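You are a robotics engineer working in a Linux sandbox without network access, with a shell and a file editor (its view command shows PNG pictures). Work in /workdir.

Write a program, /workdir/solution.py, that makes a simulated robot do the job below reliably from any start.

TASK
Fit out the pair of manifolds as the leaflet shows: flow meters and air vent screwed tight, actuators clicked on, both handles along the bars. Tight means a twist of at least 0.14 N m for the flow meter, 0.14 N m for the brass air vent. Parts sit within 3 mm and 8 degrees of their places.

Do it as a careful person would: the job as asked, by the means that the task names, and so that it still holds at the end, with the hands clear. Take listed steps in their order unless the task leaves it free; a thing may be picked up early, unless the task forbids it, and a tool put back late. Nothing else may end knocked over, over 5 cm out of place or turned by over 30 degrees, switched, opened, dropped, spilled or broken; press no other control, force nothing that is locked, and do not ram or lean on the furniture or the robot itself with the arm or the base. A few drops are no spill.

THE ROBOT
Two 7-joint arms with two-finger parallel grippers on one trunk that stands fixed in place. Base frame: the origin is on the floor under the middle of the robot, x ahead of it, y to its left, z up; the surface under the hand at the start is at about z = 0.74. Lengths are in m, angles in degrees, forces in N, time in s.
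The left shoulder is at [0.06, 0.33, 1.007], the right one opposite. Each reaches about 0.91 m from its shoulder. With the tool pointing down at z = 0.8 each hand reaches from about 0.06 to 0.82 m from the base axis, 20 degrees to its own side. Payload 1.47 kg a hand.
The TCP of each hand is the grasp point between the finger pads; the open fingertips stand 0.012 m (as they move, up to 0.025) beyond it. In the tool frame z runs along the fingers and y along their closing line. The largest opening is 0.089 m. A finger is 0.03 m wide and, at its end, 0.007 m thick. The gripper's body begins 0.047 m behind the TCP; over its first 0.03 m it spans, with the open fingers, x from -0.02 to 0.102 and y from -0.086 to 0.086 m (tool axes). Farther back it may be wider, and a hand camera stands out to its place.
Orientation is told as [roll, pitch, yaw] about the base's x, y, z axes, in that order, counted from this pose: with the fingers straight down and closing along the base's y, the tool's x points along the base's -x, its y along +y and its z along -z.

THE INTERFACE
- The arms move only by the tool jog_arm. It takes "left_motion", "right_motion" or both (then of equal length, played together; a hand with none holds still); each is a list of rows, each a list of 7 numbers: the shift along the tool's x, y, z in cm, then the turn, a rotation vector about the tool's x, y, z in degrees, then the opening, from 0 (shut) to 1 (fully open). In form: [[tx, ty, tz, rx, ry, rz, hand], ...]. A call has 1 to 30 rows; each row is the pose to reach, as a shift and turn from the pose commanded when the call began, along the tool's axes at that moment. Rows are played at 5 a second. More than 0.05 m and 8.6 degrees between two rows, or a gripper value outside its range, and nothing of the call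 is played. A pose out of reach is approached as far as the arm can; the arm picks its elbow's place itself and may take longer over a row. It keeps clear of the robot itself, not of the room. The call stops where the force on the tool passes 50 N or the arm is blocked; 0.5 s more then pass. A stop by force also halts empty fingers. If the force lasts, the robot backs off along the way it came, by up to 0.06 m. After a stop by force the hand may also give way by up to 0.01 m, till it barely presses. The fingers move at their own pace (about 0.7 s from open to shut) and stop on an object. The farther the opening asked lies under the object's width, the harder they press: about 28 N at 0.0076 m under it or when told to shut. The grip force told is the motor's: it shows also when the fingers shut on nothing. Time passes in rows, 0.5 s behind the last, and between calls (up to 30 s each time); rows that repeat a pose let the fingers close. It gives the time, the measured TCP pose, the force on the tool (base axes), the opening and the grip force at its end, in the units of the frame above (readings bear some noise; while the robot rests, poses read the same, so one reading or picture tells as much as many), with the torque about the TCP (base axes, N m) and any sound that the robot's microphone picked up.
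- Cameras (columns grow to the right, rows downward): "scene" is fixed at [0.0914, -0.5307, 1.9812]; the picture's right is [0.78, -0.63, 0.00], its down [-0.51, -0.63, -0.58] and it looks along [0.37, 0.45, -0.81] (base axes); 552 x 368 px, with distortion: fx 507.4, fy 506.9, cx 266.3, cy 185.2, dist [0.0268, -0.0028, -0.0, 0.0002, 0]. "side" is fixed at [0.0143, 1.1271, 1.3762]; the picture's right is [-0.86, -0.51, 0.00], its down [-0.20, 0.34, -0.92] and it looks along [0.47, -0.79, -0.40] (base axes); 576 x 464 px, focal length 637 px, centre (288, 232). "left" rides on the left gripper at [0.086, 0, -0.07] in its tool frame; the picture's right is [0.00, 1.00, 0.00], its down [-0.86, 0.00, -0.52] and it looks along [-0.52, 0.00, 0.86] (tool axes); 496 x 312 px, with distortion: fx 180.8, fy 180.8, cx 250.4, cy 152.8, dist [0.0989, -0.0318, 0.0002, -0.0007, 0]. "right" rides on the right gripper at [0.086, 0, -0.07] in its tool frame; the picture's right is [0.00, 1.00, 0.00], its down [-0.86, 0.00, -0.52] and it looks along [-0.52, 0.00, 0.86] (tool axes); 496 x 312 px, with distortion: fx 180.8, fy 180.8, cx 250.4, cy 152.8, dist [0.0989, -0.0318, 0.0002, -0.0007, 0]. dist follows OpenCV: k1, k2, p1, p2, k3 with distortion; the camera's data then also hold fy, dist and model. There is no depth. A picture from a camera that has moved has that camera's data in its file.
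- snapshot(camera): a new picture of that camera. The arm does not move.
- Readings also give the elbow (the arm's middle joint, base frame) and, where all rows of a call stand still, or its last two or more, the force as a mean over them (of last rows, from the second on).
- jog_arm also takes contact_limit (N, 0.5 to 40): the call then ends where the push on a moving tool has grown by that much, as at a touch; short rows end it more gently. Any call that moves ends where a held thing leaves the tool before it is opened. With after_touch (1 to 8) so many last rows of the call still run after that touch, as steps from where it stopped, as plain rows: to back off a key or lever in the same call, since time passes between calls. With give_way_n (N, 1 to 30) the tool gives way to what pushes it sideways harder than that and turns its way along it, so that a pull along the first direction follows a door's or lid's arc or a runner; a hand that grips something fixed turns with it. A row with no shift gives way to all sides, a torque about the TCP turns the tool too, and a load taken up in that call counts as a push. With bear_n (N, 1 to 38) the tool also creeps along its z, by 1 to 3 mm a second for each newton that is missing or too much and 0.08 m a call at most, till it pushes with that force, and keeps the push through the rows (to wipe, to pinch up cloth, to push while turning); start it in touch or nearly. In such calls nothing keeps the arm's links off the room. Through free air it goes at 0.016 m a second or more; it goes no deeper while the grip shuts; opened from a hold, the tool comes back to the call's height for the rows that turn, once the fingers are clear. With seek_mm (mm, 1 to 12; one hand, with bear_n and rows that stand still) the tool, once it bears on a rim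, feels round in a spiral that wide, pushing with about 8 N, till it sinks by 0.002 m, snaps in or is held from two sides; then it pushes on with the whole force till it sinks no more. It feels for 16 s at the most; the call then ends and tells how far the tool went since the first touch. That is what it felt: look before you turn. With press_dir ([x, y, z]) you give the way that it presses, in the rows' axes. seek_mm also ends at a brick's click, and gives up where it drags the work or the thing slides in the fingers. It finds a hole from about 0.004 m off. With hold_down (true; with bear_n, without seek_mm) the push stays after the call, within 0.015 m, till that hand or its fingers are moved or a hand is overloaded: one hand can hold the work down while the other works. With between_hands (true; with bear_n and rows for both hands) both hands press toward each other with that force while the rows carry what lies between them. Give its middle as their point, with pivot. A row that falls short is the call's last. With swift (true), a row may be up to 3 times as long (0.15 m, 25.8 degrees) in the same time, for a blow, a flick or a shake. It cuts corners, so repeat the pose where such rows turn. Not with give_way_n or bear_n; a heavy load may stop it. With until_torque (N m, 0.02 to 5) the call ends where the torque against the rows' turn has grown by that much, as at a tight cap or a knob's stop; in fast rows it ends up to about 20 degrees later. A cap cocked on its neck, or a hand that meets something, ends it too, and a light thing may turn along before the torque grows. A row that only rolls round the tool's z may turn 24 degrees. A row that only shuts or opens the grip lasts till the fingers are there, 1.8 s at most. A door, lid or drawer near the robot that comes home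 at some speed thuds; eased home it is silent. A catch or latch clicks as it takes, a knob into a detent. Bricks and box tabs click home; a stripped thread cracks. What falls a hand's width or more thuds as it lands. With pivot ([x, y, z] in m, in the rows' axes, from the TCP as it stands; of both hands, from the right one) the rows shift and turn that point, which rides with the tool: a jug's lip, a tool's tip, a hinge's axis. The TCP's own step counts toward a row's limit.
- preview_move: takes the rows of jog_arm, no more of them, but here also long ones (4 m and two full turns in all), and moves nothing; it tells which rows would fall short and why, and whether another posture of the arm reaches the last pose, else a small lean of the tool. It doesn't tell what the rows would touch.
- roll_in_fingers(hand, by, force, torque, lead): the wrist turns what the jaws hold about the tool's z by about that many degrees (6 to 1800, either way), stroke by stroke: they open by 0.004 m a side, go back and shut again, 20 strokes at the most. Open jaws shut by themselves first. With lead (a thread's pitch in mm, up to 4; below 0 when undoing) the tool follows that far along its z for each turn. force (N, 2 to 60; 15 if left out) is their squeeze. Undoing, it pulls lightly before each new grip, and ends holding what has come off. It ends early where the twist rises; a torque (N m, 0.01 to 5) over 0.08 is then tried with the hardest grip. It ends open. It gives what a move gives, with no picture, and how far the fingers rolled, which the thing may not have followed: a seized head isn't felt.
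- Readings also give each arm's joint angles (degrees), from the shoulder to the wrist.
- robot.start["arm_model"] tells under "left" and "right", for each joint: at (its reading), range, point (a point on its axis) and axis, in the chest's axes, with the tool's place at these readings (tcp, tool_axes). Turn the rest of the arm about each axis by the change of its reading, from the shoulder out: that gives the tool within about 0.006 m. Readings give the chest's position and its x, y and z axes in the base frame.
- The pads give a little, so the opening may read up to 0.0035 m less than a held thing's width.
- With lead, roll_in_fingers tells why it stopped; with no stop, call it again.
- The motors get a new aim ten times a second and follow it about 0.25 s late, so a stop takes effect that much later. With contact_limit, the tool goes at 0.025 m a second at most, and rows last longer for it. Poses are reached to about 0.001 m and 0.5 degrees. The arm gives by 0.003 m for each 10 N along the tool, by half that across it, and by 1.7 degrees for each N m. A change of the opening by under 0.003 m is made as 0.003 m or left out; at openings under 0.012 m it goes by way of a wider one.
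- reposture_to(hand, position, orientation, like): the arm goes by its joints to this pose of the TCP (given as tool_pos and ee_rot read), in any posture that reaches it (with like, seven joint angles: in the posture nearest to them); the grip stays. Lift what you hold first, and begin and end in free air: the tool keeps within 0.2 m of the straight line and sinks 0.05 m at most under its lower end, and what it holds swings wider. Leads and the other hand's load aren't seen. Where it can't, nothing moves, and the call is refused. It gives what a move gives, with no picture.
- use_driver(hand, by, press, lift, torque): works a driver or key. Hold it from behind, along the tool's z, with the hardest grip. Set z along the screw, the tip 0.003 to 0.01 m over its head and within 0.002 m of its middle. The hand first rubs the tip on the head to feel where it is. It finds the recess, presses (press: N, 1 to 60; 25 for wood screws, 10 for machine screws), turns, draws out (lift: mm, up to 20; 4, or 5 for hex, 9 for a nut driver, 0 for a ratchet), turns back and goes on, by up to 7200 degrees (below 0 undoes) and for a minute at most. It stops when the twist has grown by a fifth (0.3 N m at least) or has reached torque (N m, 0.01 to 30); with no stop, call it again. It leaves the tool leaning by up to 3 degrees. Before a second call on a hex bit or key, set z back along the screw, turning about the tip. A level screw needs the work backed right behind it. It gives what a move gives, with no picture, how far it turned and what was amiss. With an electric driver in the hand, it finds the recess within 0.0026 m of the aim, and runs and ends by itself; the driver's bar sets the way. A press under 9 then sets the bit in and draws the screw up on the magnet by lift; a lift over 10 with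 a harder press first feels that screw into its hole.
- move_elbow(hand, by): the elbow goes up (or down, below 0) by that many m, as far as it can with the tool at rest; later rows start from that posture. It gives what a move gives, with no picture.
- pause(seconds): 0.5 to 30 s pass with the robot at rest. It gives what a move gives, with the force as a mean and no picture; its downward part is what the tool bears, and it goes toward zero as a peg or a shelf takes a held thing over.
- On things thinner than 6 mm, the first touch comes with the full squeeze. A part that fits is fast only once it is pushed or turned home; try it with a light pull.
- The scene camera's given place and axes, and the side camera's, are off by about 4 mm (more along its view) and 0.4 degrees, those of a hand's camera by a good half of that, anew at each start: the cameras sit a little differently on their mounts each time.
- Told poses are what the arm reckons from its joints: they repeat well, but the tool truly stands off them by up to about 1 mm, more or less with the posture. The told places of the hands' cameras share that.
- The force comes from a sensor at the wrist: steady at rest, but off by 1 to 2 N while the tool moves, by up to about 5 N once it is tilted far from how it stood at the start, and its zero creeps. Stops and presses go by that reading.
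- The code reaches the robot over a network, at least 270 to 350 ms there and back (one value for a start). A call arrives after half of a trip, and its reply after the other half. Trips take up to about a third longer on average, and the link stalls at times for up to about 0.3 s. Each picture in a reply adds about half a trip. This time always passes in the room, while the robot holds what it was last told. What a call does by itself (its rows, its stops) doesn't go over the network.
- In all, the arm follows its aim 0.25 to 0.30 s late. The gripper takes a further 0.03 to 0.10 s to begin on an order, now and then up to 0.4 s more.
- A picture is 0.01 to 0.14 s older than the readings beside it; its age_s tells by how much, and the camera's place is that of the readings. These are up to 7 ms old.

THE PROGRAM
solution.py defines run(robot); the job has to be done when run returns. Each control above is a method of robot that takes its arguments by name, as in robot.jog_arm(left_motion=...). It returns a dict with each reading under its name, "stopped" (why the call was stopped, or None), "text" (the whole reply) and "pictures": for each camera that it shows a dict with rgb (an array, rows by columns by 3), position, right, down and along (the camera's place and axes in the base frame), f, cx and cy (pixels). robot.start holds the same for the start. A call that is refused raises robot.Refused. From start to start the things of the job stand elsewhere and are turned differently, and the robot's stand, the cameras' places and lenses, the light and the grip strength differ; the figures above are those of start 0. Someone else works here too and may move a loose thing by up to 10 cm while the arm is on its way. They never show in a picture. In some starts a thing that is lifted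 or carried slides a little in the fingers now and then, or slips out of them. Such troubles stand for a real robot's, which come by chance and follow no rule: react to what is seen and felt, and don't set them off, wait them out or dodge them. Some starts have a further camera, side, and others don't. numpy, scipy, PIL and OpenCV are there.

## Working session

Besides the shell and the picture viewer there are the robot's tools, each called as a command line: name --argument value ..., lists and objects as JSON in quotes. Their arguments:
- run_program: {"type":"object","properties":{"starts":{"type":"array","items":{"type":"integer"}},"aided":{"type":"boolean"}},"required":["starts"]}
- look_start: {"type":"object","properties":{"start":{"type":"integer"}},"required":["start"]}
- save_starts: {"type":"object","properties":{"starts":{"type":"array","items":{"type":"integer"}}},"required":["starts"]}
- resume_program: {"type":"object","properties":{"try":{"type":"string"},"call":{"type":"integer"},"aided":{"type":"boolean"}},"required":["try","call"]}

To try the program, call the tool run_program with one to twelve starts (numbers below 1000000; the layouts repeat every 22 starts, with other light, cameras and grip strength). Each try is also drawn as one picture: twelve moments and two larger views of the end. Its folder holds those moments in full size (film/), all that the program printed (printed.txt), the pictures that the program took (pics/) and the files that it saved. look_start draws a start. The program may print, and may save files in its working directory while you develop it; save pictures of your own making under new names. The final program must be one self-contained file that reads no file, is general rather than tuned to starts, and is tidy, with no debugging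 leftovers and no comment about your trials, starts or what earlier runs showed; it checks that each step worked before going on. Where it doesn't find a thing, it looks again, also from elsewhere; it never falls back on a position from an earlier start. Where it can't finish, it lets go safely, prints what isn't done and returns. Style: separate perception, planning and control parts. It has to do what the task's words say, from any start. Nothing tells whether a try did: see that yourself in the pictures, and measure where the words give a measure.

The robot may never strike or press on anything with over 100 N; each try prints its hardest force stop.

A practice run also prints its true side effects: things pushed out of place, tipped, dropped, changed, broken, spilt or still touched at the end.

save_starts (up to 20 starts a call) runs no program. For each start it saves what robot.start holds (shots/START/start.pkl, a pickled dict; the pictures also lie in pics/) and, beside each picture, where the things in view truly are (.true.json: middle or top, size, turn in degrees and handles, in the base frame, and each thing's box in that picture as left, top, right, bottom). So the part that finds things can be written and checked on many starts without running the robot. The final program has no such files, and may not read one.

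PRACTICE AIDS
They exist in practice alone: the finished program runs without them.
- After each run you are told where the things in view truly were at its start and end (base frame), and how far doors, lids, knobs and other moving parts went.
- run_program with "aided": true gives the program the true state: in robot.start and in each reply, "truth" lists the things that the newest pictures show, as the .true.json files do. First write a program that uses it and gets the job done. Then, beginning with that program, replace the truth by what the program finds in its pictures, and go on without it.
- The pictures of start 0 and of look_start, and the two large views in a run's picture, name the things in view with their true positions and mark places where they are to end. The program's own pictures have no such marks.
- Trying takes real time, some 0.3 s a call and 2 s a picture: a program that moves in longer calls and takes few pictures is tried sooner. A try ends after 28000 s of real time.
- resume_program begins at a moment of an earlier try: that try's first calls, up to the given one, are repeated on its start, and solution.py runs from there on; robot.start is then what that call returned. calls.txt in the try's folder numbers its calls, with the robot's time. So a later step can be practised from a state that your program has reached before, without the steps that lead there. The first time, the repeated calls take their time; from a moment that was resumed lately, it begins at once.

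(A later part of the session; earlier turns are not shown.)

```bash
cd /workdir; cat dev/src/35_scene.py dev/src/38_closeups.py dev/src/40_reach.py
```

```text
class Scene:
    """All that is known of where things are.

    Once it is upset, a missing part may lie anyhow and anywhere. checked are
    the places that have been looked at closely for such a part.
    """

    def __init__(self, manifold):
        self.manifold, self.rack = manifold, None
        self.loose, self.fitted = [], []
        self.looks, self.unread = 0, []
        self.upset, self.checked = False, []

    def furniture(self):
        bodies = [Body(MANIFOLD, self.manifold), Body(LEAFLET_STAND, self.manifold)]
        return bodies + ([Body(RACK, self.rack)] if self.rack else [])

    def bodies(self, *without):
        return self.furniture() + [part.body for part in self.fitted + self.loose if part not in without]

    def missing(self, kind):
        return kind.count - sum(part.kind is kind for part in self.fitted + self.loose)

    def lacking(self):
        return [kind for kind in KINDS if self.missing(kind) > 0]

    def update(self, view):
        """Take in a view. It is put by while the rack is unknown, since that tells how high many parts stand."""
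        rack = spot_rack(view, self.furniture()[:2])
        if rack and (self.rack is None or np.linalg.norm(rack.at - self.rack.at) > 15 * MM):
            self.rack, self.loose = rack, [part for part in self.loose if not part.kind.holes]
        self.unread.append(view)
        while self.rack and self.unread:
            self.read(self.unread.pop(0))

    def read(self, view):
        """Check the loose parts against a view, drop those that are gone and add those that are new."""
        self.looks += 1
        sketch = Sketch(view, self.furniture() + [part.body for part in self.fitted])
        for part in sorted(self.loose, key=lambda part: np.linalg.norm(part.middle - view.eye)):
            if self.follow(part, sketch):
                sketch.add(part.body)
            else:
                self.loose.remove(part)
        if not self.upset:
            self.discover(sketch)

    def discover(self, sketch):
        """Add the parts that stand in the rack or on the table."""
        holes = {tuple(way * np.array(hole)) for kind in KINDS for hole in kind.holes for way in (-1, 1)}
        for hole in sorted(holes, key=lambda hole: np.linalg.norm(self.in_rack(hole).at - sketch.eye)):
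            self.admit(sketch, self.guess_in_rack(sketch, hole))
        for colour in ("blue", "red") * 2:
            kinds = [kind for kind in KINDS if kind.colour == colour and not kind.holes]
            for pixel in sketch.blobs(colour):
                self.admit(sketch, [match for kind in kinds for match in guess_on_table(sketch, kind, pixel)])

    def follow(self, part, sketch):
        """Measure a known part anew where the view allows it. False if the view shows that it is gone."""
        match = sketch.judge(part)
        if np.linalg.norm(part.middle - sketch.eye) > SIGHT or match.shown < 0.6:
            return True
        found, share = self.measure([sketch.view], part, part)
        if share < 0.6:
            slid = self.measure([sketch.view], sketch.slide(part, 10 * MM), part)
            found, share = max((found, share), slid, key=lambda measured: measured[1])
        if share < (0.3 if match.agreement > 0.4 and match.novelty > 0.05 else 0.55):
            return False
        part.seen = self.looks
        moved = np.linalg.norm(found.pose.at - part.pose.at) > 3 * MM
        if share > 0.45 and match.shown > 0.8 and (moved or found.range < 1.15 * part.range):
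            part.pose, part.range = found.pose, found.range
        return True

    def measure(self, views, guess, *without):
        """A resting part with its place and its turn refined, and the share of its outline that fits."""
        slack = (4, 4, 0.1, 0.1, 0.1, 0.1 if guess.rest.round else 8)
        pose, share = refine(views, guess.body, Pose(guess.middle), slack, self.bodies(*without))
        part = Part(guess.kind, pose, np.linalg.norm(guess.middle - views[0].eye), self.looks)
        part.pose = read_dial(views, part)
        return part, share

    def in_rack(self, hole):
        return self.rack @ Pose(np.array([*hole, RACK_TOP - RACK_HOLE]) * MM)

    def guess_in_rack(self, sketch, hole):
        """The matches of the missing parts that may stand in a hole of the rack, which may be turned either way."""
        pose = self.in_rack(hole)
        if any(np.linalg.norm(part.pose.at - pose.at) < 15 * MM for part in self.loose):
            return []
        return [sketch.judge(Part(kind, pose)) for kind in self.lacking() if {hole, (-hole[0], -hole[1])} & set(kind.holes)]

    def admit(self, sketch, matches):
        """Add the part that fits best by its colours and its outline, if one fits at all."""
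        options = []
        for match in sorted(matches, key=lambda match: -match.gain)[:5]:
            if match.shown > 0.7 and match.agreement > 0.3 and np.linalg.norm(match.part.middle - sketch.eye) < SIGHT:
                part, share = self.measure([sketch.view], match.part)
                plain = match.agreement > 0.45 and match.novelty > 0.12 and match.spill < 0.25
                if share > (0.45 if plain else 0.7):
                    options.append((share * max(match.gain, 1), part))
        if not options:
            return
        part = max(options, key=lambda option: option[0])[1]
        if self.missing(part.kind) <= 0:
            unseen = [other for other in self.loose if other.kind is part.kind and other.seen < self.looks]
            if not unseen:
                return
            self.loose.remove(min(unseen, key=lambda other: np.linalg.norm(other.pose.at - part.pose.at)))
        self.loose.append(part)
        sketch.add(part.body)

    def leads(self, view):
        """The places at which a view shows something like a missing part, the likeliest first."""
        sketch, fits = Sketch(view, self.bodies()), []
        for kind in self.lacking():
            for pixel in (pixel for colour in {kind.colour, kind.flank or kind.colour} for pixel in sketch.blobs(colour)):
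                place = sketch.before(pixel, 15 * MM)
                if np.linalg.norm(place - sketch.eye) < SIGHT:
                    fits.append(fit_colours([sketch], kind, place, attitudes(kind, 45), 20 * MM)[0])
        return [part.centre for gain, part in sorted(fits, key=lambda fit: -fit[0]) if gain > LEAST_GAIN]

    def locate(self, views, place):
        """Add the missing part that several views show near a place, however it lies, if they show one."""
        others = self.bodies()
        sketches, options = [Sketch(view, others) for view in views], []
        for gain, guess in (fit for kind in self.lacking() for fit in fit_pose(sketches, kind, place)):
            if gain > LEAST_GAIN * len(views):
                pose, share = refine(views, guess.body, Pose(guess.centre), (2, 2, 2, 6, 6, 6), others)
                options.append((share, gain, Part(guess.kind, pose)))
        share, _, part = max(options, key=lambda option: option[0] * option[1] ** 0.5, default=(0, 0, None))
        if share < 0.5:
            self.checked.append(place)
            return
        if part.settled:
            drop = part.ground.at[2] - TABLE_Z
            part.pose = part.ground.raised(-drop if drop < 3 * MM else 0) @ part.rest.pose
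            part, _ = self.measure(views, part)
        self.loose.append(replace(part, stray=True))


def guess_on_table(sketch, kind, pixel):
    """The two best matches of a part that stands on the table so as to show at a pixel."""
    mark = kind.rests[0].mark
    middle = sketch.on_level(pixel, TABLE_Z + mark[2])
    if np.linalg.norm(middle - sketch.eye) > SIGHT:
        return []
    parts = [Part(kind, Pose(middle - mark, turn("z", yaw))) for yaw in range(0, 180 if kind.span else 1, 15)]
    matches = [sketch.judge(sketch.slide(sketch.slide(part, 20 * MM), 5 * MM)) for part in parts]
    return sorted(matches, key=lambda match: -match.gain)[:2]


@lru_cache(maxsize=None)
def attitudes(kind, step):
    """Rotations, about so many degrees apart, that show a part in all the ways in which it may lie."""
    return [turn("z", yaw) @ turn("y", tilt) @ turn("z", roll)
            for tilt in range(0, min(max(kind.tilts) + 40, 180) + 1, step)
            for yaw in np.linspace(0, 360, max(1, round(360 / step * np.sin(np.radians(tilt)))), endpoint=False)
            for roll in range(0, 180 if kind.span else 1, max(step, 30))]


def fit_colours(sketches, kind, centre, rotations, reach):
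    """For some rotations, a part where it explains most within reach of a centre, each with its gain, the best first."""
    fits = []
    for axes in rotations:
        part = Part(kind, Pose(centre - axes @ kind.centre, axes))
        lowest = part.pose.apply(kind.points)[:, 2].min()
        shifts = LATTICE * reach + UP * max(0.0, TABLE_Z - lowest)
        shifts = shifts[lowest + shifts[:, 2] > TABLE_Z - 3 * MM]
        gains = sum(sketch.gains(part, shifts) for sketch in sketches)
        fits.append((gains.max(), Part(kind, part.pose.moved(shifts[gains.argmax()]))))
    return sorted(fits, key=lambda fit: -fit[0])


def fit_pose(sketches, kind, place):
    """The poses near a place that explain the colours of several views best, each as a gain and a part."""
    fits = fit_colours(sketches, kind, place, attitudes(kind, 18), 28 * MM)[:10]
    for degrees, reach in ((9, 6 * MM), (4, 3 * MM)):
        nudges = [turn_about(np.multiply(way, degrees)) for way in product((0, -1, 1), (0, -1, 1), (0, -1, 1)[:3 if kind.span else 1])]
        fits = [fit_colours(sketches, kind, part.centre, [part.pose.axes @ nudge for nudge in nudges], reach)[0]
                for _, part in fits]
    return fits


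def read_dial(views, part):
    """A part's pose. If it has a dial that a view faces, it is turned about its axis so that x points to the dial's top."""
    def facing(view):
        sight = part.pose.local(view.eye) - UP * DIAL_HEIGHT
        return sight[2] / np.linalg.norm(sight)

    view = max(views, key=facing)
    if part.kind.period != 360 or facing(view) < 0.4:
        return part.pose
    angles = np.arange(0, 360, 3)
    spokes = np.array([turn("z", angle)[:, 0] for angle in angles])[:, None] * np.arange(3, 10)[:, None] * MM
    shades = sample(view.image, view.project(part.pose.apply(spokes + UP * DIAL_HEIGHT))).mean(1)
    other = 0 if part.kind.colour == "blue" else 2
    darkness = -cv2.GaussianBlur(np.tile(shades[:, [1, other]].mean(1), 3)[None], (0, 0), 1.5)[0, len(angles):-len(angles)]
    return part.pose @ Pose.upright(0, 0, 0, angles[darkness.argmax()] - NEEDLE)

def sight_resting(view, part, others):
    """The pose of a part that rests between the fingers, or None if it is not there."""
    slack = (2, 2, 0.1, 0.3, 0.3, 0.01 if part.rest.round else 4)
    pose, share = refine([view], part.body, Pose(part.middle), slack, others, (4, 3, 2, 1.5))
    return pose if share > 0.33 else None


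def sight_height(view, body, shifts, others):
    """The pose of a body that may be off by any of some heights in millimetres, or None if it is not there."""
    across = turn("z", bearing(view.tool.axes[:, 1]))
    options = []
    for shift in shifts:
        guess = Body(body.solids, body.pose.raised(shift * MM))
        frame = Pose(guess.corners().mean(0), across)
        pose, share = refine([view], guess, frame, (0.5, 0.5, 2, 1, 0.01, 0.01), others)
        options.append((share - 0.08 * bool(shift) - 0.002 * abs(shift), pose))
    share, pose = max(options, key=lambda option: option[0])
    return pose if share > 0.3 else None


def sight_fitted(view, part, others):
    """The pose of a part that has been put in its place, where it may sit too high, or None if it is not there."""
    pose = sight_height(view, part.body, np.arange(-2.5, 23, 2.5), others)
    return pose if pose and Sketch(view, others).judge(Part(part.kind, pose)).agreement > 0.4 else None


def sight_slot(view, scene, slot, *carried):
    """The manifold's pose as the outlines round one slot show it."""
    near = [s for s in MANIFOLD if np.linalg.norm(s.pose.at[:2] - slot.place.at[:2]) < 75 * MM and s.edges]
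    hiding = [Body([s for s in MANIFOLD if s not in near], scene.manifold), *scene.bodies()[1:], *carried]
    frame = scene.manifold @ slot.place
    pose, share = refine([view], Body(near, scene.manifold), frame, (1, 1, 0.1, 0.01, 0.01, 0.1), hiding)
    return pose if share > 0.3 else scene.manifold


# ======================================================================
# Planning
# ======================================================================

ROW_SHIFT, ROW_TURN = 40 * MM, 8.3
STRETCH = (0.25, 0.638)
TWIST_RANGE, TWIST_BIAS = 169, 19
HOME_JOINTS = [0, -20, 0, 125, 0, 75, 0]


def attitude(heading, lean):
    """Tool axes with the camera on the side of the heading and the fingers leaning that way."""
    return turn("z", heading) @ turn("y", -lean) @ np.diag([1.0, -1.0, -1.0])


def swing_and_heading(axes):
    """Split tool axes into the rotation vector that tilts an upright tool and that tool's heading."""
    x, y, z = axes[:, 2]
    out = np.hypot(x, y)
    swing = np.array([y, -x, 0]) / max(out, 1e-9) * np.degrees(np.arctan2(out, -z))
    return swing, bearing(turn_about(-swing) @ axes[:, 0])


def slant(tool):
    """How far the fingers lean from straight down."""
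    return 180 - tool.tilt


def arc(start, axis, first, last):
    """Poses, a row apart, between two angles clockwise of a pose about the vertical through a point."""
    count = max(1, int(np.ceil(abs(last - first) / ROW_TURN)))
    return [start.spun(turn("z", -angle), axis) for angle in np.linspace(first, last, count + 1)[1:]]


class Reach:
    """Where one arm can put its tool, and in what posture. side is 1 for the left arm and -1 for the right one."""

    def __init__(self, model, chest):
        self.told, self.limits = np.array(model["at"]), np.array(model["range"])
        self.points, self.axes = chest.apply(model["point"]), np.array(model["axis"]) @ chest.axes.T
        self.told_tool = chest @ Pose(np.array(model["tcp"]), squared(model["tool_axes"]))
        self.shoulder, self.side = self.points[0], np.sign(self.points[0, 1])
        self.home = Pose(np.array([0.42, 0.42 * self.side, 1.03]), attitude(0, 0))

    def chain(self, joints):
        """The tool's pose, a point on each joint's axis and those axes."""
        turns = Rotation.from_rotvec(self.axes * (joints - self.told)[:, None], degrees=True).as_matrix()
        moved, points, axes = ORIGIN, [], []
        for point, axis, rotation in zip(self.points, self.axes, turns):
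            points.append(moved.apply(point))
            axes.append(moved.axes @ axis)
            moved = moved @ Pose(point - rotation @ point, rotation)
        return moved @ self.told_tool, np.array(points), np.array(axes)

    def follow(self, joints, poses):
        """The joint angles at each of some poses, which the arm reaches by the least change of its joints."""
        for pose in poses:
            tool, points, axes = self.chain(joints)
            slopes = np.vstack([np.cross(axes, tool.at - points).T, axes.T])
            miss = np.r_[pose.at - tool.at, cv2.Rodrigues(pose.axes @ tool.axes.T)[0][:, 0]]
            joints = joints + np.degrees(slopes.T @ np.linalg.solve(slopes @ slopes.T + 1e-5 * np.eye(6), miss))
            yield joints

    def postures(self, joints, *corners):
        """The joint angles all along a glide through some poses."""
        poses = [self.chain(joints)[0]]
        for corner in corners:
            poses += [*self.glide(poses[-1], corner, 25 * MM), corner]
        return list(self.follow(joints, poses))

    @cached_property
    def home_joints(self):
        return self.postures(np.array(HOME_JOINTS, float), self.home)[-1]

    def sound(self, joints):
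        """Whether a posture has the elbow bent, the wrist unflipped and room in the joints that bend."""
        room = np.minimum(joints - self.limits[:, 0], self.limits[:, 1] - joints)
        return joints[3] > 38 and abs(joints[4]) < 100 and room[1::2].min() > 4

    def forearm(self, joints):
        """The forearm's frame at the wrist: z along the axis that the wrist bends about, x toward the elbow."""
        _, points, axes = self.chain(joints)
        back = axes[4] * np.sign(axes[4] @ (points[3] - points[5]))
        return Pose(points[5], np.c_[back, np.cross(axes[5], back), axes[5]])

    def azimuth(self, point):
        return bearing(point - self.shoulder)

    def twist(self, point, heading):
        """How far the wrist is wound. It goes farther toward the other arm, where the elbow swings out to help."""
        return wrap(heading - self.azimuth(point) + self.side * TWIST_BIAS) - self.side * TWIST_BIAS

    def stretch(self, tool):
        """The distance from the shoulder to the wrist."""
        pointing = tool.axes[:, 2]
        flange = tool.at - 0.247 * pointing - self.shoulder
        across = flange - (flange @ pointing) * pointing
        return np.linalg.norm(flange - 0.076 * across / np.linalg.norm(across))

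    def strain(self, tool, slack=0.0):
        """A cost that grows toward the limits of the joints and is infinite beyond them."""
        stretch = self.stretch(tool) - slack
        if not STRETCH[0] < stretch < STRETCH[1]:
            return np.inf
        swing, heading = swing_and_heading(tool.axes)
        twist = self.twist(tool.at, heading)
        if abs(twist + self.side * TWIST_BIAS) > TWIST_RANGE - np.linalg.norm(swing) / 2 + slack / MM:
            return np.inf
        return (twist / 150) ** 2 + 2 * ramp(stretch, 0.59, STRETCH[1]) ** 2

    def inward(self, tool, distance):
        """A pose drawn level toward the shoulder."""
        return tool.moved(-distance * turn("z", self.azimuth(tool.at))[:, 0])

    def within(self, tool):
        """A pose, drawn in as far as it takes to reach it."""
        return self.inward(tool, 1.2 * max(0.0, self.stretch(tool) - STRETCH[1] + 10 * MM))

    def glide(self, start, goal, step=ROW_SHIFT):
        """Poses in a straight line, a row apart, along which the wrist does not wind up."""
        ends = []
        for tool in (start, goal):
            swing, heading = swing_and_heading(tool.axes)
            ends.append(np.r_[tool.at, swing, self.azimuth(tool.at) + self.twist(tool.at, heading)])
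        change = ends[1] - ends[0]
        count = max(np.linalg.norm(change[:3]) / step, (np.linalg.norm(change[3:6]) + abs(change[6])) / ROW_TURN, 1)
        return [Pose(values[:3], turn_about(values[3:6]) @ attitude(values[6], 0))
                for values in np.linspace(*ends, int(np.ceil(count)) + 1)[1:]]


@lru_cache(maxsize=32)
def hand_cloud(opening):
    """Points that cover the hand, in the tool frame."""
    return np.vstack([Body([solid], ORIGIN).surface(6 * MM if solid.colour == "dark" else 9 * MM)
                      for solid in (*finger_solids(opening), PALM, *WRIST)])


FOREARM_CLOUD = Body(FOREARM, ORIGIN).surface(12 * MM)


class Room:
    """The distance to the nearest body, kept on a grid for quick tests of clearance."""
    STEP, FAR = 4 * MM, 24 * MM
    LOW, HIGH = np.array([0.28, -0.72, TABLE_Z]), np.array([1.08, 0.82, 1.18])

    def __init__(self, bodies, base=None):
        shape = ((self.HIGH - self.LOW) / self.STEP).astype(int)
        self.grid = base.grid.copy() if base else np.full(shape, self.FAR, np.float32)
        for piece in (piece for body in bodies for piece in body.pieces()):
            corners = piece.corners()
            low, high = (np.clip((limit - self.LOW) / self.STEP + 1, 0, shape).astype(int)
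                         for limit in (corners.min(0) - self.FAR, corners.max(0) + self.FAR))
            window = tuple(slice(a, b) for a, b in zip(low, high))
            nodes = np.moveaxis(np.mgrid[window], 0, -1) * self.STEP + self.LOW
            self.grid[window] = np.minimum(self.grid[window], piece.distance(nodes))

    def clearance(self, cloud, tool, floor=TABLE_Z + 1.5 * MM):
        """The least gap between the bodies and a cloud at a pose; nil if it reaches below the floor."""
        points = tool.apply(cloud)
        if points[:, 2].min() < floor:
            return 0.0
        return map_coordinates(self.grid, ((points - self.LOW) / self.STEP).T, order=1, mode="nearest").min()
```

```bash
cd /workdir; cat dev/src/45_plan.py
```

```text
PLAY = 9 * MM
TIGHT, ROOMY, TRAVEL_GAP, FOREARM_GAP = 2 * MM, 10 * MM, 15 * MM, 10 * MM
OVER_PARTS = TABLE_Z + 0.09
HOVER, BERTH_HEIGHT = 25 * MM, 0.09
LOW_WRIST, STEEP = 25, 42
TURN_STEP, FINE_STEP = 15, 5
FIRST_TURN = 45
AWKWARD = 7.0
BERTHS = np.array(list(product(np.arange(0.46, 0.67, 0.05), np.arange(-0.53, 0.58, 0.055), [TABLE_Z])))


class Mishap(Exception):
    """A step cannot be done, or did not go as planned."""


@dataclass(frozen=True)
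class Grip:
    """A way to take a resting part.

    lean and spin are the tool's lean and heading in the ground frame, rise is
    how far up the band the pads begin and shift how far ahead they stand.
    """
    rest: Rest
    lean: float
    shift: float
    rise: float
    spin: float

    @cached_property
    def tool(self):
        """The tool's pose in the ground frame."""
        axes, lean, way = attitude(self.spin, self.lean), np.radians(abs(self.lean)), np.copysign(1, self.lean)
        inset = (np.interp(abs(self.lean), (0, 25), (15.5, 8)) * np.cos(lean) - 7 * np.sin(lean)) * MM
        corner = turn("z", self.spin) @ [self.shift - way * inset, 0, self.rest.band[0] + self.rise]
        return Pose(corner - axes @ [-way * 15.5 * MM, 0, tip_reach(self.rest.width)], axes)

    @property
    def cost(self):
        lean = abs(self.lean) / 20 + max(0, self.lean - STEEP) / 10 + (self.lean < 0) / 2
        return lean + (self.rise + abs(self.shift)) / (8 * MM)


@lru_cache(maxsize=None)
def grips(rest, step=TURN_STEP):
    """The grips for a rest, with headings so many degrees apart."""
    backward = (-25, -20, -10, 0) if rest.tilt else (-10, -7.5, -5, -2.5, 0)
    stances = [*product(range(0, 66, min(step, 10))[1:], [0]), *product(backward, (0, 4 * MM, 8 * MM))]
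    rises = [rise for rise in np.array([2.5, 7, 13, 20]) * MM if rise < max(np.ptp(rest.band) - 7 * MM, 3 * MM)]
    spins = range(0, 360, step if rest.round else 180)
    return [Grip(rest, *stance, *more) for stance in stances for more in product(rises, spins)]


@dataclass(frozen=True)
class Fetch:
    """Which hand takes which part and how, and for what slot; for none if it is only to be put down elsewhere.

    The last back metres of the hand's way run along the fingers.
    """
    hand: str
    part: Part
    grip: Grip
    back: float
    slot: Slot

    @property
    def tool(self):
        return self.part.ground @ self.grip.tool

    @property
    def opening(self):
        return self.grip.rest.width + PLAY

    def load(self, tool):
        """The part as the jaws hold it once they have shut at a pose, squared it and brought it to their middle."""
        held = tool.inverse() @ self.part.pose
        middle = (tool.inverse() @ self.part.ground).apply(UP * np.mean(self.grip.rest.band))
        if self.part.kind.span and not self.grip.rest.tilt:
            square = np.cross(held.axes[:, 1], [0, np.sign(held.axes[1, 1]), 0])
        else:
            square = np.cross(held.axes[:, 2], [0, -held.axes[1, 2], 0])
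        held = held.spun(turn_about(np.degrees(square)), middle).moved([0, -middle[1], 0])
        return Load(self.part.kind, held, self.grip.rest.width)

    def way(self):
        """The tool's poses from the grip to where the fingertips are over all loose parts."""
        drawn = self.tool.moved(-self.back * self.tool.axes[:, 2])
        lowest = drawn.apply(hand_cloud(self.grip.rest.width))[:, 2].min()
        level = max(OVER_PARTS, self.part.body.corners()[:, 2].max() + 15 * MM) + 3 * MM
        return [self.tool, *[drawn] * bool(self.back), drawn.raised(level - lowest)]


@dataclass(frozen=True)
class Load:
    """A part between the jaws, with its pose in the tool frame and the pose at which the camera shows it."""
    kind: Kind
    pose: Pose
    width: float
    shown: Pose = None

    def moved(self, shift):
        return replace(self, pose=self.pose.moved(shift), shown=self.shown.moved(shift))

    @property
    def points(self):
        return self.pose.apply(self.kind.points)

    def key(self):
        """What tells this hold from others."""
        return tuple(np.r_[self.pose.at * 10, self.pose.axes[:, 2], self.pose.axes[:, 0] * bool(self.kind.period)].round(2))


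def cheapest(options, *costs):
    """The option with the least sum of the costs, and that sum. Later costs are reckoned only where they matter."""
    best, least = None, np.inf
    for total, option in sorted(((costs[0](option), option) for option in options), key=lambda pair: pair[0]):
        for cost in costs[1:]:
            if total < least:
                total += cost(option)
        if total < least:
            best, least = option, total
    return best, least


def crowding(room, opening, way):
    """A cost that grows as a hand passes closer to things on a way that only shifts it; infinite if too close."""
    gap = ROOMY
    for start, end in zip(way, way[1:]):
        for shift in np.linspace(0, end.at - start.at, 2 + int(np.linalg.norm(end.at - start.at) / (14 * MM))):
            gap = min(gap, room.clearance(hand_cloud(opening), start.moved(shift)))
            if gap < TIGHT:
                return np.inf
    return 5 * ((ROOMY - gap) / (ROOMY - TIGHT)) ** 2


def forearm_gap(reach, room, joints):
    return room.clearance(FOREARM_CLOUD, reach.forearm(joints), TABLE_Z + FOREARM_GAP)


def cramping(reach, room, way):
    """A cost that grows as the forearm comes closer to things on a way down, and as the wrist comes near flipping."""
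    if slant(way[0]) < LOW_WRIST and reach.stretch(way[0]) < 0.62:
        return 0.0
    over = reach.postures(reach.home_joints, reach.within(way[-1].raised(0.06)), way[-1])
    down = reach.postures(over[-1], *way[-2::-1])
    gap = min(forearm_gap(reach, room, joints) for joints in down)
    if gap < FOREARM_GAP or not all(map(reach.sound, over + down)):
        return np.inf
    return 2 * ramp(gap, Room.FAR, FOREARM_GAP) + max(ramp(joints[5], 30, 0) * (joints[4] / 35) ** 2 for joints in down)


class Planner:
    """Chooses hands, grips and ways that the arms can reach and that keep clear of the scene.

    failures are the tool poses of grips that have come to nothing.
    """

    def __init__(self, scene, reaches):
        self.scene, self.reaches, self.failures = scene, reaches, []
        self.fixed = Room(scene.furniture()[:2])

    def room(self, *without):
        return Room(self.scene.bodies(*without)[2:], self.fixed)

    def column(self, hand, room, opening, tool, height):
        """The cost of bringing a hand straight down to a pose from a height above it."""
        way, reach = [tool, tool.raised(height)], self.reaches[hand]
        return cheapest([way], lambda _: max(map(reach.strain, way)), partial(crowding, room, opening),
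                        partial(cramping, reach, room))[1]

    def seating(self, hand, load, slot, room):
        """The best turn of a held part in its slot, and its cost."""
        rest, lean = (self.scene.manifold @ slot.place).raised(slot.rest), load.pose.inverse().tilt

        @lru_cache(maxsize=None)
        def cost(angle):
            tool = rest @ Pose.upright(0, 0, 0, angle) @ load.pose.inverse()
            return self.column(hand, room, load.width + PLAY, tool, slot.top - slot.rest + HOVER)

        first_turn = range(0, FIRST_TURN + 1, TURN_STEP) if slot.fastening == "thread" else (0,)
        return cheapest(range(0, 360, int(load.kind.period) or TURN_STEP) if lean > 104 else [],
                        lambda angle: (180 - lean) / 20, lambda angle: max(cost((angle - back) % 360) for back in first_turn))

    def berthing(self, hand, load, room):
        """The tool's pose at which to put a held part down on a free spot, as upright as can be, and its cost."""
        reach, ring = self.reaches[hand], np.vstack([circle(radius, 10 * MM, 15 * MM) for radius in (0.02, 0.045)])
        free = [spot for spot in BERTHS if spot[1] * reach.side > -0.1 and room.clearance(ring, Pose(spot)) > 0.02]
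        free = sorted(free, key=lambda spot: np.linalg.norm(spot[:2] - reach.shoulder[:2] - [0.56, 0]))[:12]
        options = []
        for lean in range(-25, 71, 5):
            tool = Pose(np.zeros(3), attitude(0, lean))
            foot, tips = (tool.apply(points)[:, 2].min() for points in (load.points, hand_cloud(load.width)))
            tilt, height = (tool @ load.pose).tilt, -min(foot, tips - 2 * MM)
            for rest in (rest for rest in load.kind.rests if rest.settles[0] <= tilt <= rest.settles[1]):
                cost = rest.tilt / 10 + (abs(lean) + 2 * abs(tilt - rest.tilt)) / 20 + (foot + height) / (4 * MM)
                options += [(cost + abs(aside) / 90 + order / 20,
                             Pose(spot + UP * height, attitude(reach.azimuth(spot) + aside, lean)))
                            for order, spot in enumerate(free) for aside in (0, 25, -25, 90, -90)
                            if abs(aside) == 90 or lean > 30 or not rest.tilt]
        best, cost = cheapest(options, lambda option: option[0],
                              lambda option: self.column(hand, room, load.width + PLAY, option[1], BERTH_HEIGHT))
        return best and best[1], cost

    def best_fetch(self, parts, slot, ignored=()):
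        """The best way to take one of some parts, to go straight into a slot or else to be put down."""
        rooms, known = lru_cache(maxsize=None)(lambda part: self.room(part, *ignored)), {}

        def delivery(fetch):
            load = fetch.load(fetch.tool)
            key = (fetch.hand, *load.key())
            if key not in known and slot:
                known[key] = self.seating(fetch.hand, load, slot, rooms(slot.base and slot.base.part))[1]
            elif key not in known:
                known[key] = self.berthing(fetch.hand, load, rooms(None))[1]
            return known[key]

        def repetition(fetch):
            return 2.0 * sum(fetch.tool.near(tool, 10 * MM, 18) for tool in self.failures)

        for step in (TURN_STEP, FINE_STEP):
            options = [Fetch(hand, part, grip, back, slot) for hand, part in product(self.reaches, parts)
                       if np.linalg.norm(part.pose.at - self.reaches[hand].shoulder) < 0.93
                       for grip in grips(part.rest, step)
                       for back in ((0, 45 * MM) if grip.lean > 0 and (part.rest.tilt or not part.kind.holes) else (0,))]
            best, cost = cheapest(
                options,
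                lambda f: f.grip.cost + bool(f.back) / 2 + (f.part.pose.at[1] * self.reaches[f.hand].side < -0.1),
                lambda f: self.reaches[f.hand].strain(f.tool),
                repetition,
                delivery,
                lambda f: self.reaches[f.hand].strain(f.way()[-1]) / 10,
                lambda f: crowding(rooms(f.part), f.opening, f.way()),
                lambda f: cramping(self.reaches[f.hand], rooms(f.part), f.way()))
            if cost < AWKWARD:
                break
        return best

    def fetch(self, slot, parts):
        """What to take next for a slot: one of some parts, or else a loose part that is in their way, or None."""
        for goal in (slot, None):
            if fetch := self.best_fetch(parts, goal):
                return fetch
        for goal in (slot, None):
            if fetch := self.best_fetch(parts, goal, self.scene.loose):
                others = [part for part in self.scene.loose if part is not fetch.part]
                if clearing := self.best_fetch([part for part in others if self.blocks(Room([part.body]), fetch)], None):
                    return clearing
        return None

    def blocks(self, room, fetch):
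        way = fetch.way()
        return np.isinf(crowding(room, fetch.opening, way) + cramping(self.reaches[fetch.hand], room, way))

    def stance(self, slot, busy):
        """The hand, the tool's pose and the clockwise sweep with which to screw a part in."""
        room, rest = self.room(slot.part), (self.scene.manifold @ slot.place).raised(slot.rest)

        @lru_cache(maxsize=None)
        def cost(hand, grip):
            return self.column(hand, room, slot.kind.width + PLAY, rest @ grip.tool, 0.06)

        def sweep_cost(option):
            hand, grip, sweep = option
            return max(cost(hand, replace(grip, spin=(grip.spin - back) % 360)) for back in range(0, sweep + 1, TURN_STEP))

        options = product(self.reaches, grips(slot.kind.rests[0]), (45, 60, 75, 90, 105))
        best, _ = cheapest(options, lambda o: (o[0] != busy) + o[1].cost + 400 / o[2], sweep_cost)
        if best is None:
            raise Mishap(f"there is no room to turn the {slot.name}")
        return best[0], rest @ best[1].tool, best[2]

    def pressing(self, part, busy):
        """The hand and the tool's pose with which the shut fingertips rest on a part's top."""
        room = self.room(part)
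        top = np.array([*part.pose.at[:2], part.body.corners()[:, 2].max()])

        def tool(heading, lean):
            axes = attitude(heading, lean)
            return Pose(top - axes @ [-15.5 * MM * (lean > 0), 0, tip_reach(0)], axes)

        best, _ = cheapest(product(self.reaches, range(0, 360, TURN_STEP), (0, 10, 20, 30)),
                           lambda o: (o[0] != busy) + o[2] / 8,
                           lambda o: self.column(o[0], room, 0.0, tool(*o[1:]), HOVER))
        if best is None:
            raise Mishap(f"there is no room to press on the {part.kind.name}")
        return best[0], tool(*best[1:])

    def viewpoint(self, hand, target, aside, lean, distance):
        """A free pose from which a hand's camera sees a target, with its heading turned aside from the arm's."""
        reach, room = self.reaches[hand], self.room()
        axes = attitude(reach.azimuth(target) + aside, lean)
        tool = reach.within(Pose(target - axes @ CAMERA.apply([0, 0, distance]), axes))
        for back in np.arange(0, 0.3, 0.02):
            pose = reach.inward(tool, back).raised(back / 3)
            if reach.strain(pose) < np.inf and room.clearance(hand_cloud(OPEN), pose, OVER_PARTS) > TRAVEL_GAP + 4 * MM:
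                return pose
        raise Mishap("there is no room to look from")

    def route(self, hand, joints, start, goal, cloud):
        """Corners of a free way between two poses: straight up, across and straight down.

        A way that keeps the posture sound goes before one that does not.
        """
        reach, room, unsound = self.reaches[hand], self.room(), []

        def free(a, b, gap, floor):
            return all(reach.strain(pose, 4 * MM) < np.inf and room.clearance(cloud, pose, floor) > gap
                       for pose in reach.glide(a, b, 15 * MM))

        for level, detour in product(np.arange(0.85, 1.12, 0.03), (0.0, 0.08, 0.16)):
            out, over = (reach.within(end.raised(level - end.at[2])) if end.at[2] < level - MM else end
                         for end in (start, goal))
            middle = reach.glide(out, over, 5 * MM)
            across = [out, *[reach.within(reach.inward(middle[len(middle) // 2], detour))] * bool(detour), over]
            if not (all(free(a, b, TRAVEL_GAP, OVER_PARTS) for a, b in zip([out, *across], across))
                    and all(free(end, above, 0.5 * MM, TABLE_Z) for end, above in ((start, out), (goal, over)))):
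                continue
            corners = [corner for corner in across if corner is not start and corner is not goal] + [goal]
            postures = reach.postures(joints, *corners)
            if min(forearm_gap(reach, room, posture) for posture in postures) > FOREARM_GAP / 2:
                if all(map(reach.sound, postures)):
                    return corners
                unsound.append(corners)
        if not unsound:
            raise Mishap("there is no free way")
        return unsound[0]
```

```bash
cd /workdir; cat dev/src/50_arm.py
```

```text
# ======================================================================
# Control
# ======================================================================

TOUCH, BUMP, HARDEST_PULL, HARDEST_PUSH = 3.0, 7.0, 15.0, 45.0
PUSH_GIVE, SIDE_GIVE = 0.55 * MM, 0.25 * MM
HEADROOM = 10 * MM
RUN_DOWN, SNUG = 0.13, 0.21
MOST_TURN = 2200


class Dropped(Mishap):
    """A part has left the fingers at a place."""

    def __init__(self, kind, place):
        super().__init__(f"the {kind.name} slipped out of the fingers")
        self.kind, self.place = kind, place


class Link:
    """The robot's controls, its newest readings and the count of the snaps that it has heard."""

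    def __init__(self, robot):
        self.robot, self.readings, self.snaps = robot, dict(robot.start), 0

    def call(self, control, **arguments):
        try:
            reply = getattr(self.robot, control)(**arguments)
        except self.robot.Refused as refusal:
            raise Mishap(f"{control} was refused: {refusal}") from refusal
        self.readings.update(reply)
        self.snaps += any(line.startswith("heard") and "snap" in line for line in reply["text"].splitlines())
        return reply


class Arm:
    """One arm with its gripper and its camera.

    aim and width are the pose and the opening last asked of it, and load is what it holds.
    """

    def __init__(self, link, hand):
        self.link, self.hand = link, hand
        chest = Pose(np.array(link.readings["chest position"]), squared(link.readings["chest axes"]))
        self.reach = Reach(link.readings["arm_model"][hand], chest)
        self.calibration = Calibration()
        self.aim, self.width, self.load = self.tool, OPEN, None

    def reading(self, name):
        return np.array(self.link.readings[f"{self.hand}_{name}"], float)

    @property
    def tool(self):
        axes = Rotation.from_euler("xyz", self.reading("ee_rot"), degrees=True).as_matrix() @ TOOL_DOWN
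        return Pose(self.reading("tool_pos"), axes)

    @property
    def joints(self):
        return self.reading("joint angles")

    @property
    def opening(self):
        return float(self.reading("opening"))

    @property
    def force(self):
        return self.reading("ft_force")

    def twist(self, axis):
        """The torque against a clockwise turn about the vertical through a point."""
        return (self.reading("wrist_torque") + np.cross(self.tool.at - axis, self.force))[2]

    def holds(self, width):
        return -3 * MM < self.opening - width < 4.5 * MM

    def look(self):
        picture = self.link.call("snapshot", camera=self.hand)["pictures"][self.hand]
        return View(picture, self.opening, self.calibration)

    def go_home(self):
        self.link.call("reposture_to", hand=self.hand, position=self.reach.home.at.tolist(), orientation=[0, 0, 180],
                       like=HOME_JOINTS)
        self.aim = self.tool

    def play(self, poses, widths=None, **options):
        """Go through poses and openings in one call. Returns why it stopped early, if it did."""
        widths = widths or [self.width] * len(poses)
        start, steps = self.aim, [self.aim.inverse() @ pose for pose in poses]
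        rows = [np.r_[step.at * 100, turn_vector(step.axes), min(width / OPEN, 1)].tolist()
                for step, width in zip(steps, widths)]
        stopped = self.link.call("jog_arm", **{f"{self.hand}_motion": rows}, **options)["stopped"]
        self.aim, self.width = self.tool if stopped else poses[-1], widths[-1]
        if stopped and "row's line" in stopped:
            line = poses[-1].at - start.at
            self.aim = Pose(start.at + line * ((self.tool.at - start.at) @ line) / (line @ line + 1e-12), poses[-1].axes)
        if self.load and (abs(self.opening - self.load.width) > 5 * MM or "left the tool" in (stopped or "")):
            self.check_load()
        return stopped

    def check_load(self):
        """Let the fingers settle on what is left of a hold that has changed, and report it."""
        load, self.load = self.load, None
        self.play([self.aim] * 4)
        if self.opening < 3 * MM:
            raise Dropped(load.kind, self.tool.apply(load.pose.at))
        self.load = replace(load, width=self.opening)
        raise Mishap(f"the {load.kind.name} has shifted in the fingers")

    def glide(self, goal, step, **options):
        """Go straight to a pose. Returns why it stopped early, if it did."""
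        poses = self.reach.glide(self.aim, goal, step)
        for first in range(0, len(poses), 25):
            if stopped := self.play(poses[first:first + 25], **options):
                return stopped
        return None

    def arrived(self):
        """Whether the tool is at its aim. The aim is drawn toward the tool, all the way if it is far off."""
        shift, rotation = self.tool.at - self.aim.at, turn_vector(self.tool.axes @ self.aim.axes.T)
        near = np.linalg.norm(shift) < 2.2 * MM and np.linalg.norm(rotation) < 1.5
        share = 0.25 if near else 1.0
        self.aim = Pose(self.aim.at + share * shift, turn_about(share * rotation) @ self.aim.axes)
        return near

    def move(self, goal, step=ROW_SHIFT):
        """Go to a pose through free air; if that fails, go back."""
        start, idle = self.aim, np.linalg.norm(self.force)
        for _ in range(3):
            stopped = self.glide(goal, step)
            if not stopped and self.arrived():
                return
            if stopped or np.linalg.norm(self.force) > idle + BUMP:
                break
        self.glide(start, step / 2)
        self.arrived()
        raise Mishap(f"the {self.hand} arm {stopped or 'does not reach its goal'}")

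    def rise_to(self, pose):
        """Go straight up to the height of a pose."""
        if pose.at[2] > self.aim.at[2]:
            self.move(self.aim.raised(pose.at[2] - self.aim.at[2]), 12 * MM)

    def feel(self, goal, limit=TOUCH, step=1.25 * MM):
        """Go slowly toward a pose. True if a touch ended the move."""
        if np.linalg.norm(turn_vector(goal.axes @ self.aim.axes.T)) > 0.5:
            self.play([Pose(self.aim.at, goal.axes)])
        return bool(self.glide(goal, step, contact_limit=limit))

    def approach(self, goal):
        """Go slowly to a pose among things, none of which may be in the way."""
        if self.feel(goal, BUMP, 6 * MM):
            raise Mishap(f"the {self.hand} hand met something on its way")
        if not self.arrived():
            self.move(goal)

    def set_fingers(self, width):
        if self.play([self.aim], [width]):
            self.play([self.aim], [width])

    def release(self):
        self.load = None
        self.set_fingers(self.opening + PLAY)

    def excess(self, rest):
        """How far the load is above a pose."""
        return self.tool.apply(self.load.pose.at)[2] - rest.at[2]

    def lower(self, rest, slot):
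        """Let the load down toward its rest in a slot until it touches. False if it meets nothing there."""
        seated = rest @ self.load.pose.inverse()
        self.move(seated.raised(slot.top - slot.rest + HEADROOM))
        return self.feel(seated.raised(-5 * MM))

    def work_in(self, rest, slot):
        """Push a load that has caught on a rim toward its rest, and feel round for the way if it stays up."""
        self.feel(self.aim.raised(-self.excess(rest) - 5 * MM), slot.push)
        if self.excess(rest) > slot.leeway:
            self.play([self.aim] * 2, bear_n=slot.push, seek_mm=3.5, press_dir=(self.aim.axes.T @ -UP).tolist())
            self.aim = self.tool

    def lift_off(self):
        """Lift the load gently. False if it holds fast."""
        return not self.feel(self.aim.raised(15 * MM), HARDEST_PULL, 2.5 * MM)

    def press(self):
        """Push down ever harder, giving way to the sides, until something snaps; then come back."""
        start, idle, snaps = self.aim, self.force, self.link.snaps
        for _ in range(20):
            margin = HARDEST_PUSH - np.linalg.norm(self.force)
            shift = [*(self.force - idle)[:2] * SIDE_GIVE, -min(4 * MM, margin * PUSH_GIVE)]
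            if self.link.snaps > snaps or margin < 1 or self.play([self.aim.moved(shift)]):
                break
        self.play(self.reach.glide(self.aim, start, 8 * MM))

    def regrip(self, start, axis, width):
        """Let go, swing back about the vertical through a point to a pose, and take hold. Returns the idle twist."""
        back = [self.aim, *arc(start, axis, -turn_vector(self.aim.axes @ start.axes.T)[2], 0), start]
        if self.play(back, [width + PLAY] * len(back)):
            raise Mishap(f"the {self.hand} hand met something as it swung back")
        idle = self.twist(axis)
        self.set_fingers(0)
        if not self.holds(width):
            raise Mishap("the part is not between the fingers")
        return idle

    def snug(self, start, axis, sweep, idle):
        """Turn by small steps. True once the twist shows that the thread is tight."""
        angle, twists = 0, [0.0]
        while angle < sweep:
            step = min(3 if twists[-1] > SNUG / 3 else 7, sweep - angle)
            self.play(arc(start, axis, angle, angle + step))
            angle += step
            twists.append(self.twist(axis) - idle)
            if min(twists[-2:]) > SNUG or twists[-1] > SNUG + 0.1:
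                return True
        return min(twists[-8:]) > SNUG - 0.04

    def screw(self, start, axis, sweep, kind):
        """Turn a part clockwise, stroke by stroke, until it is tight."""
        for _ in range(MOST_TURN // sweep):
            self.regrip(start, axis, kind.width)
            if self.play(arc(start, axis, 0, sweep), until_torque=RUN_DOWN):
                if self.snug(start, axis, sweep, self.regrip(start, axis, kind.width)):
                    return
        raise Mishap(f"the {kind.name} does not come tight")
```

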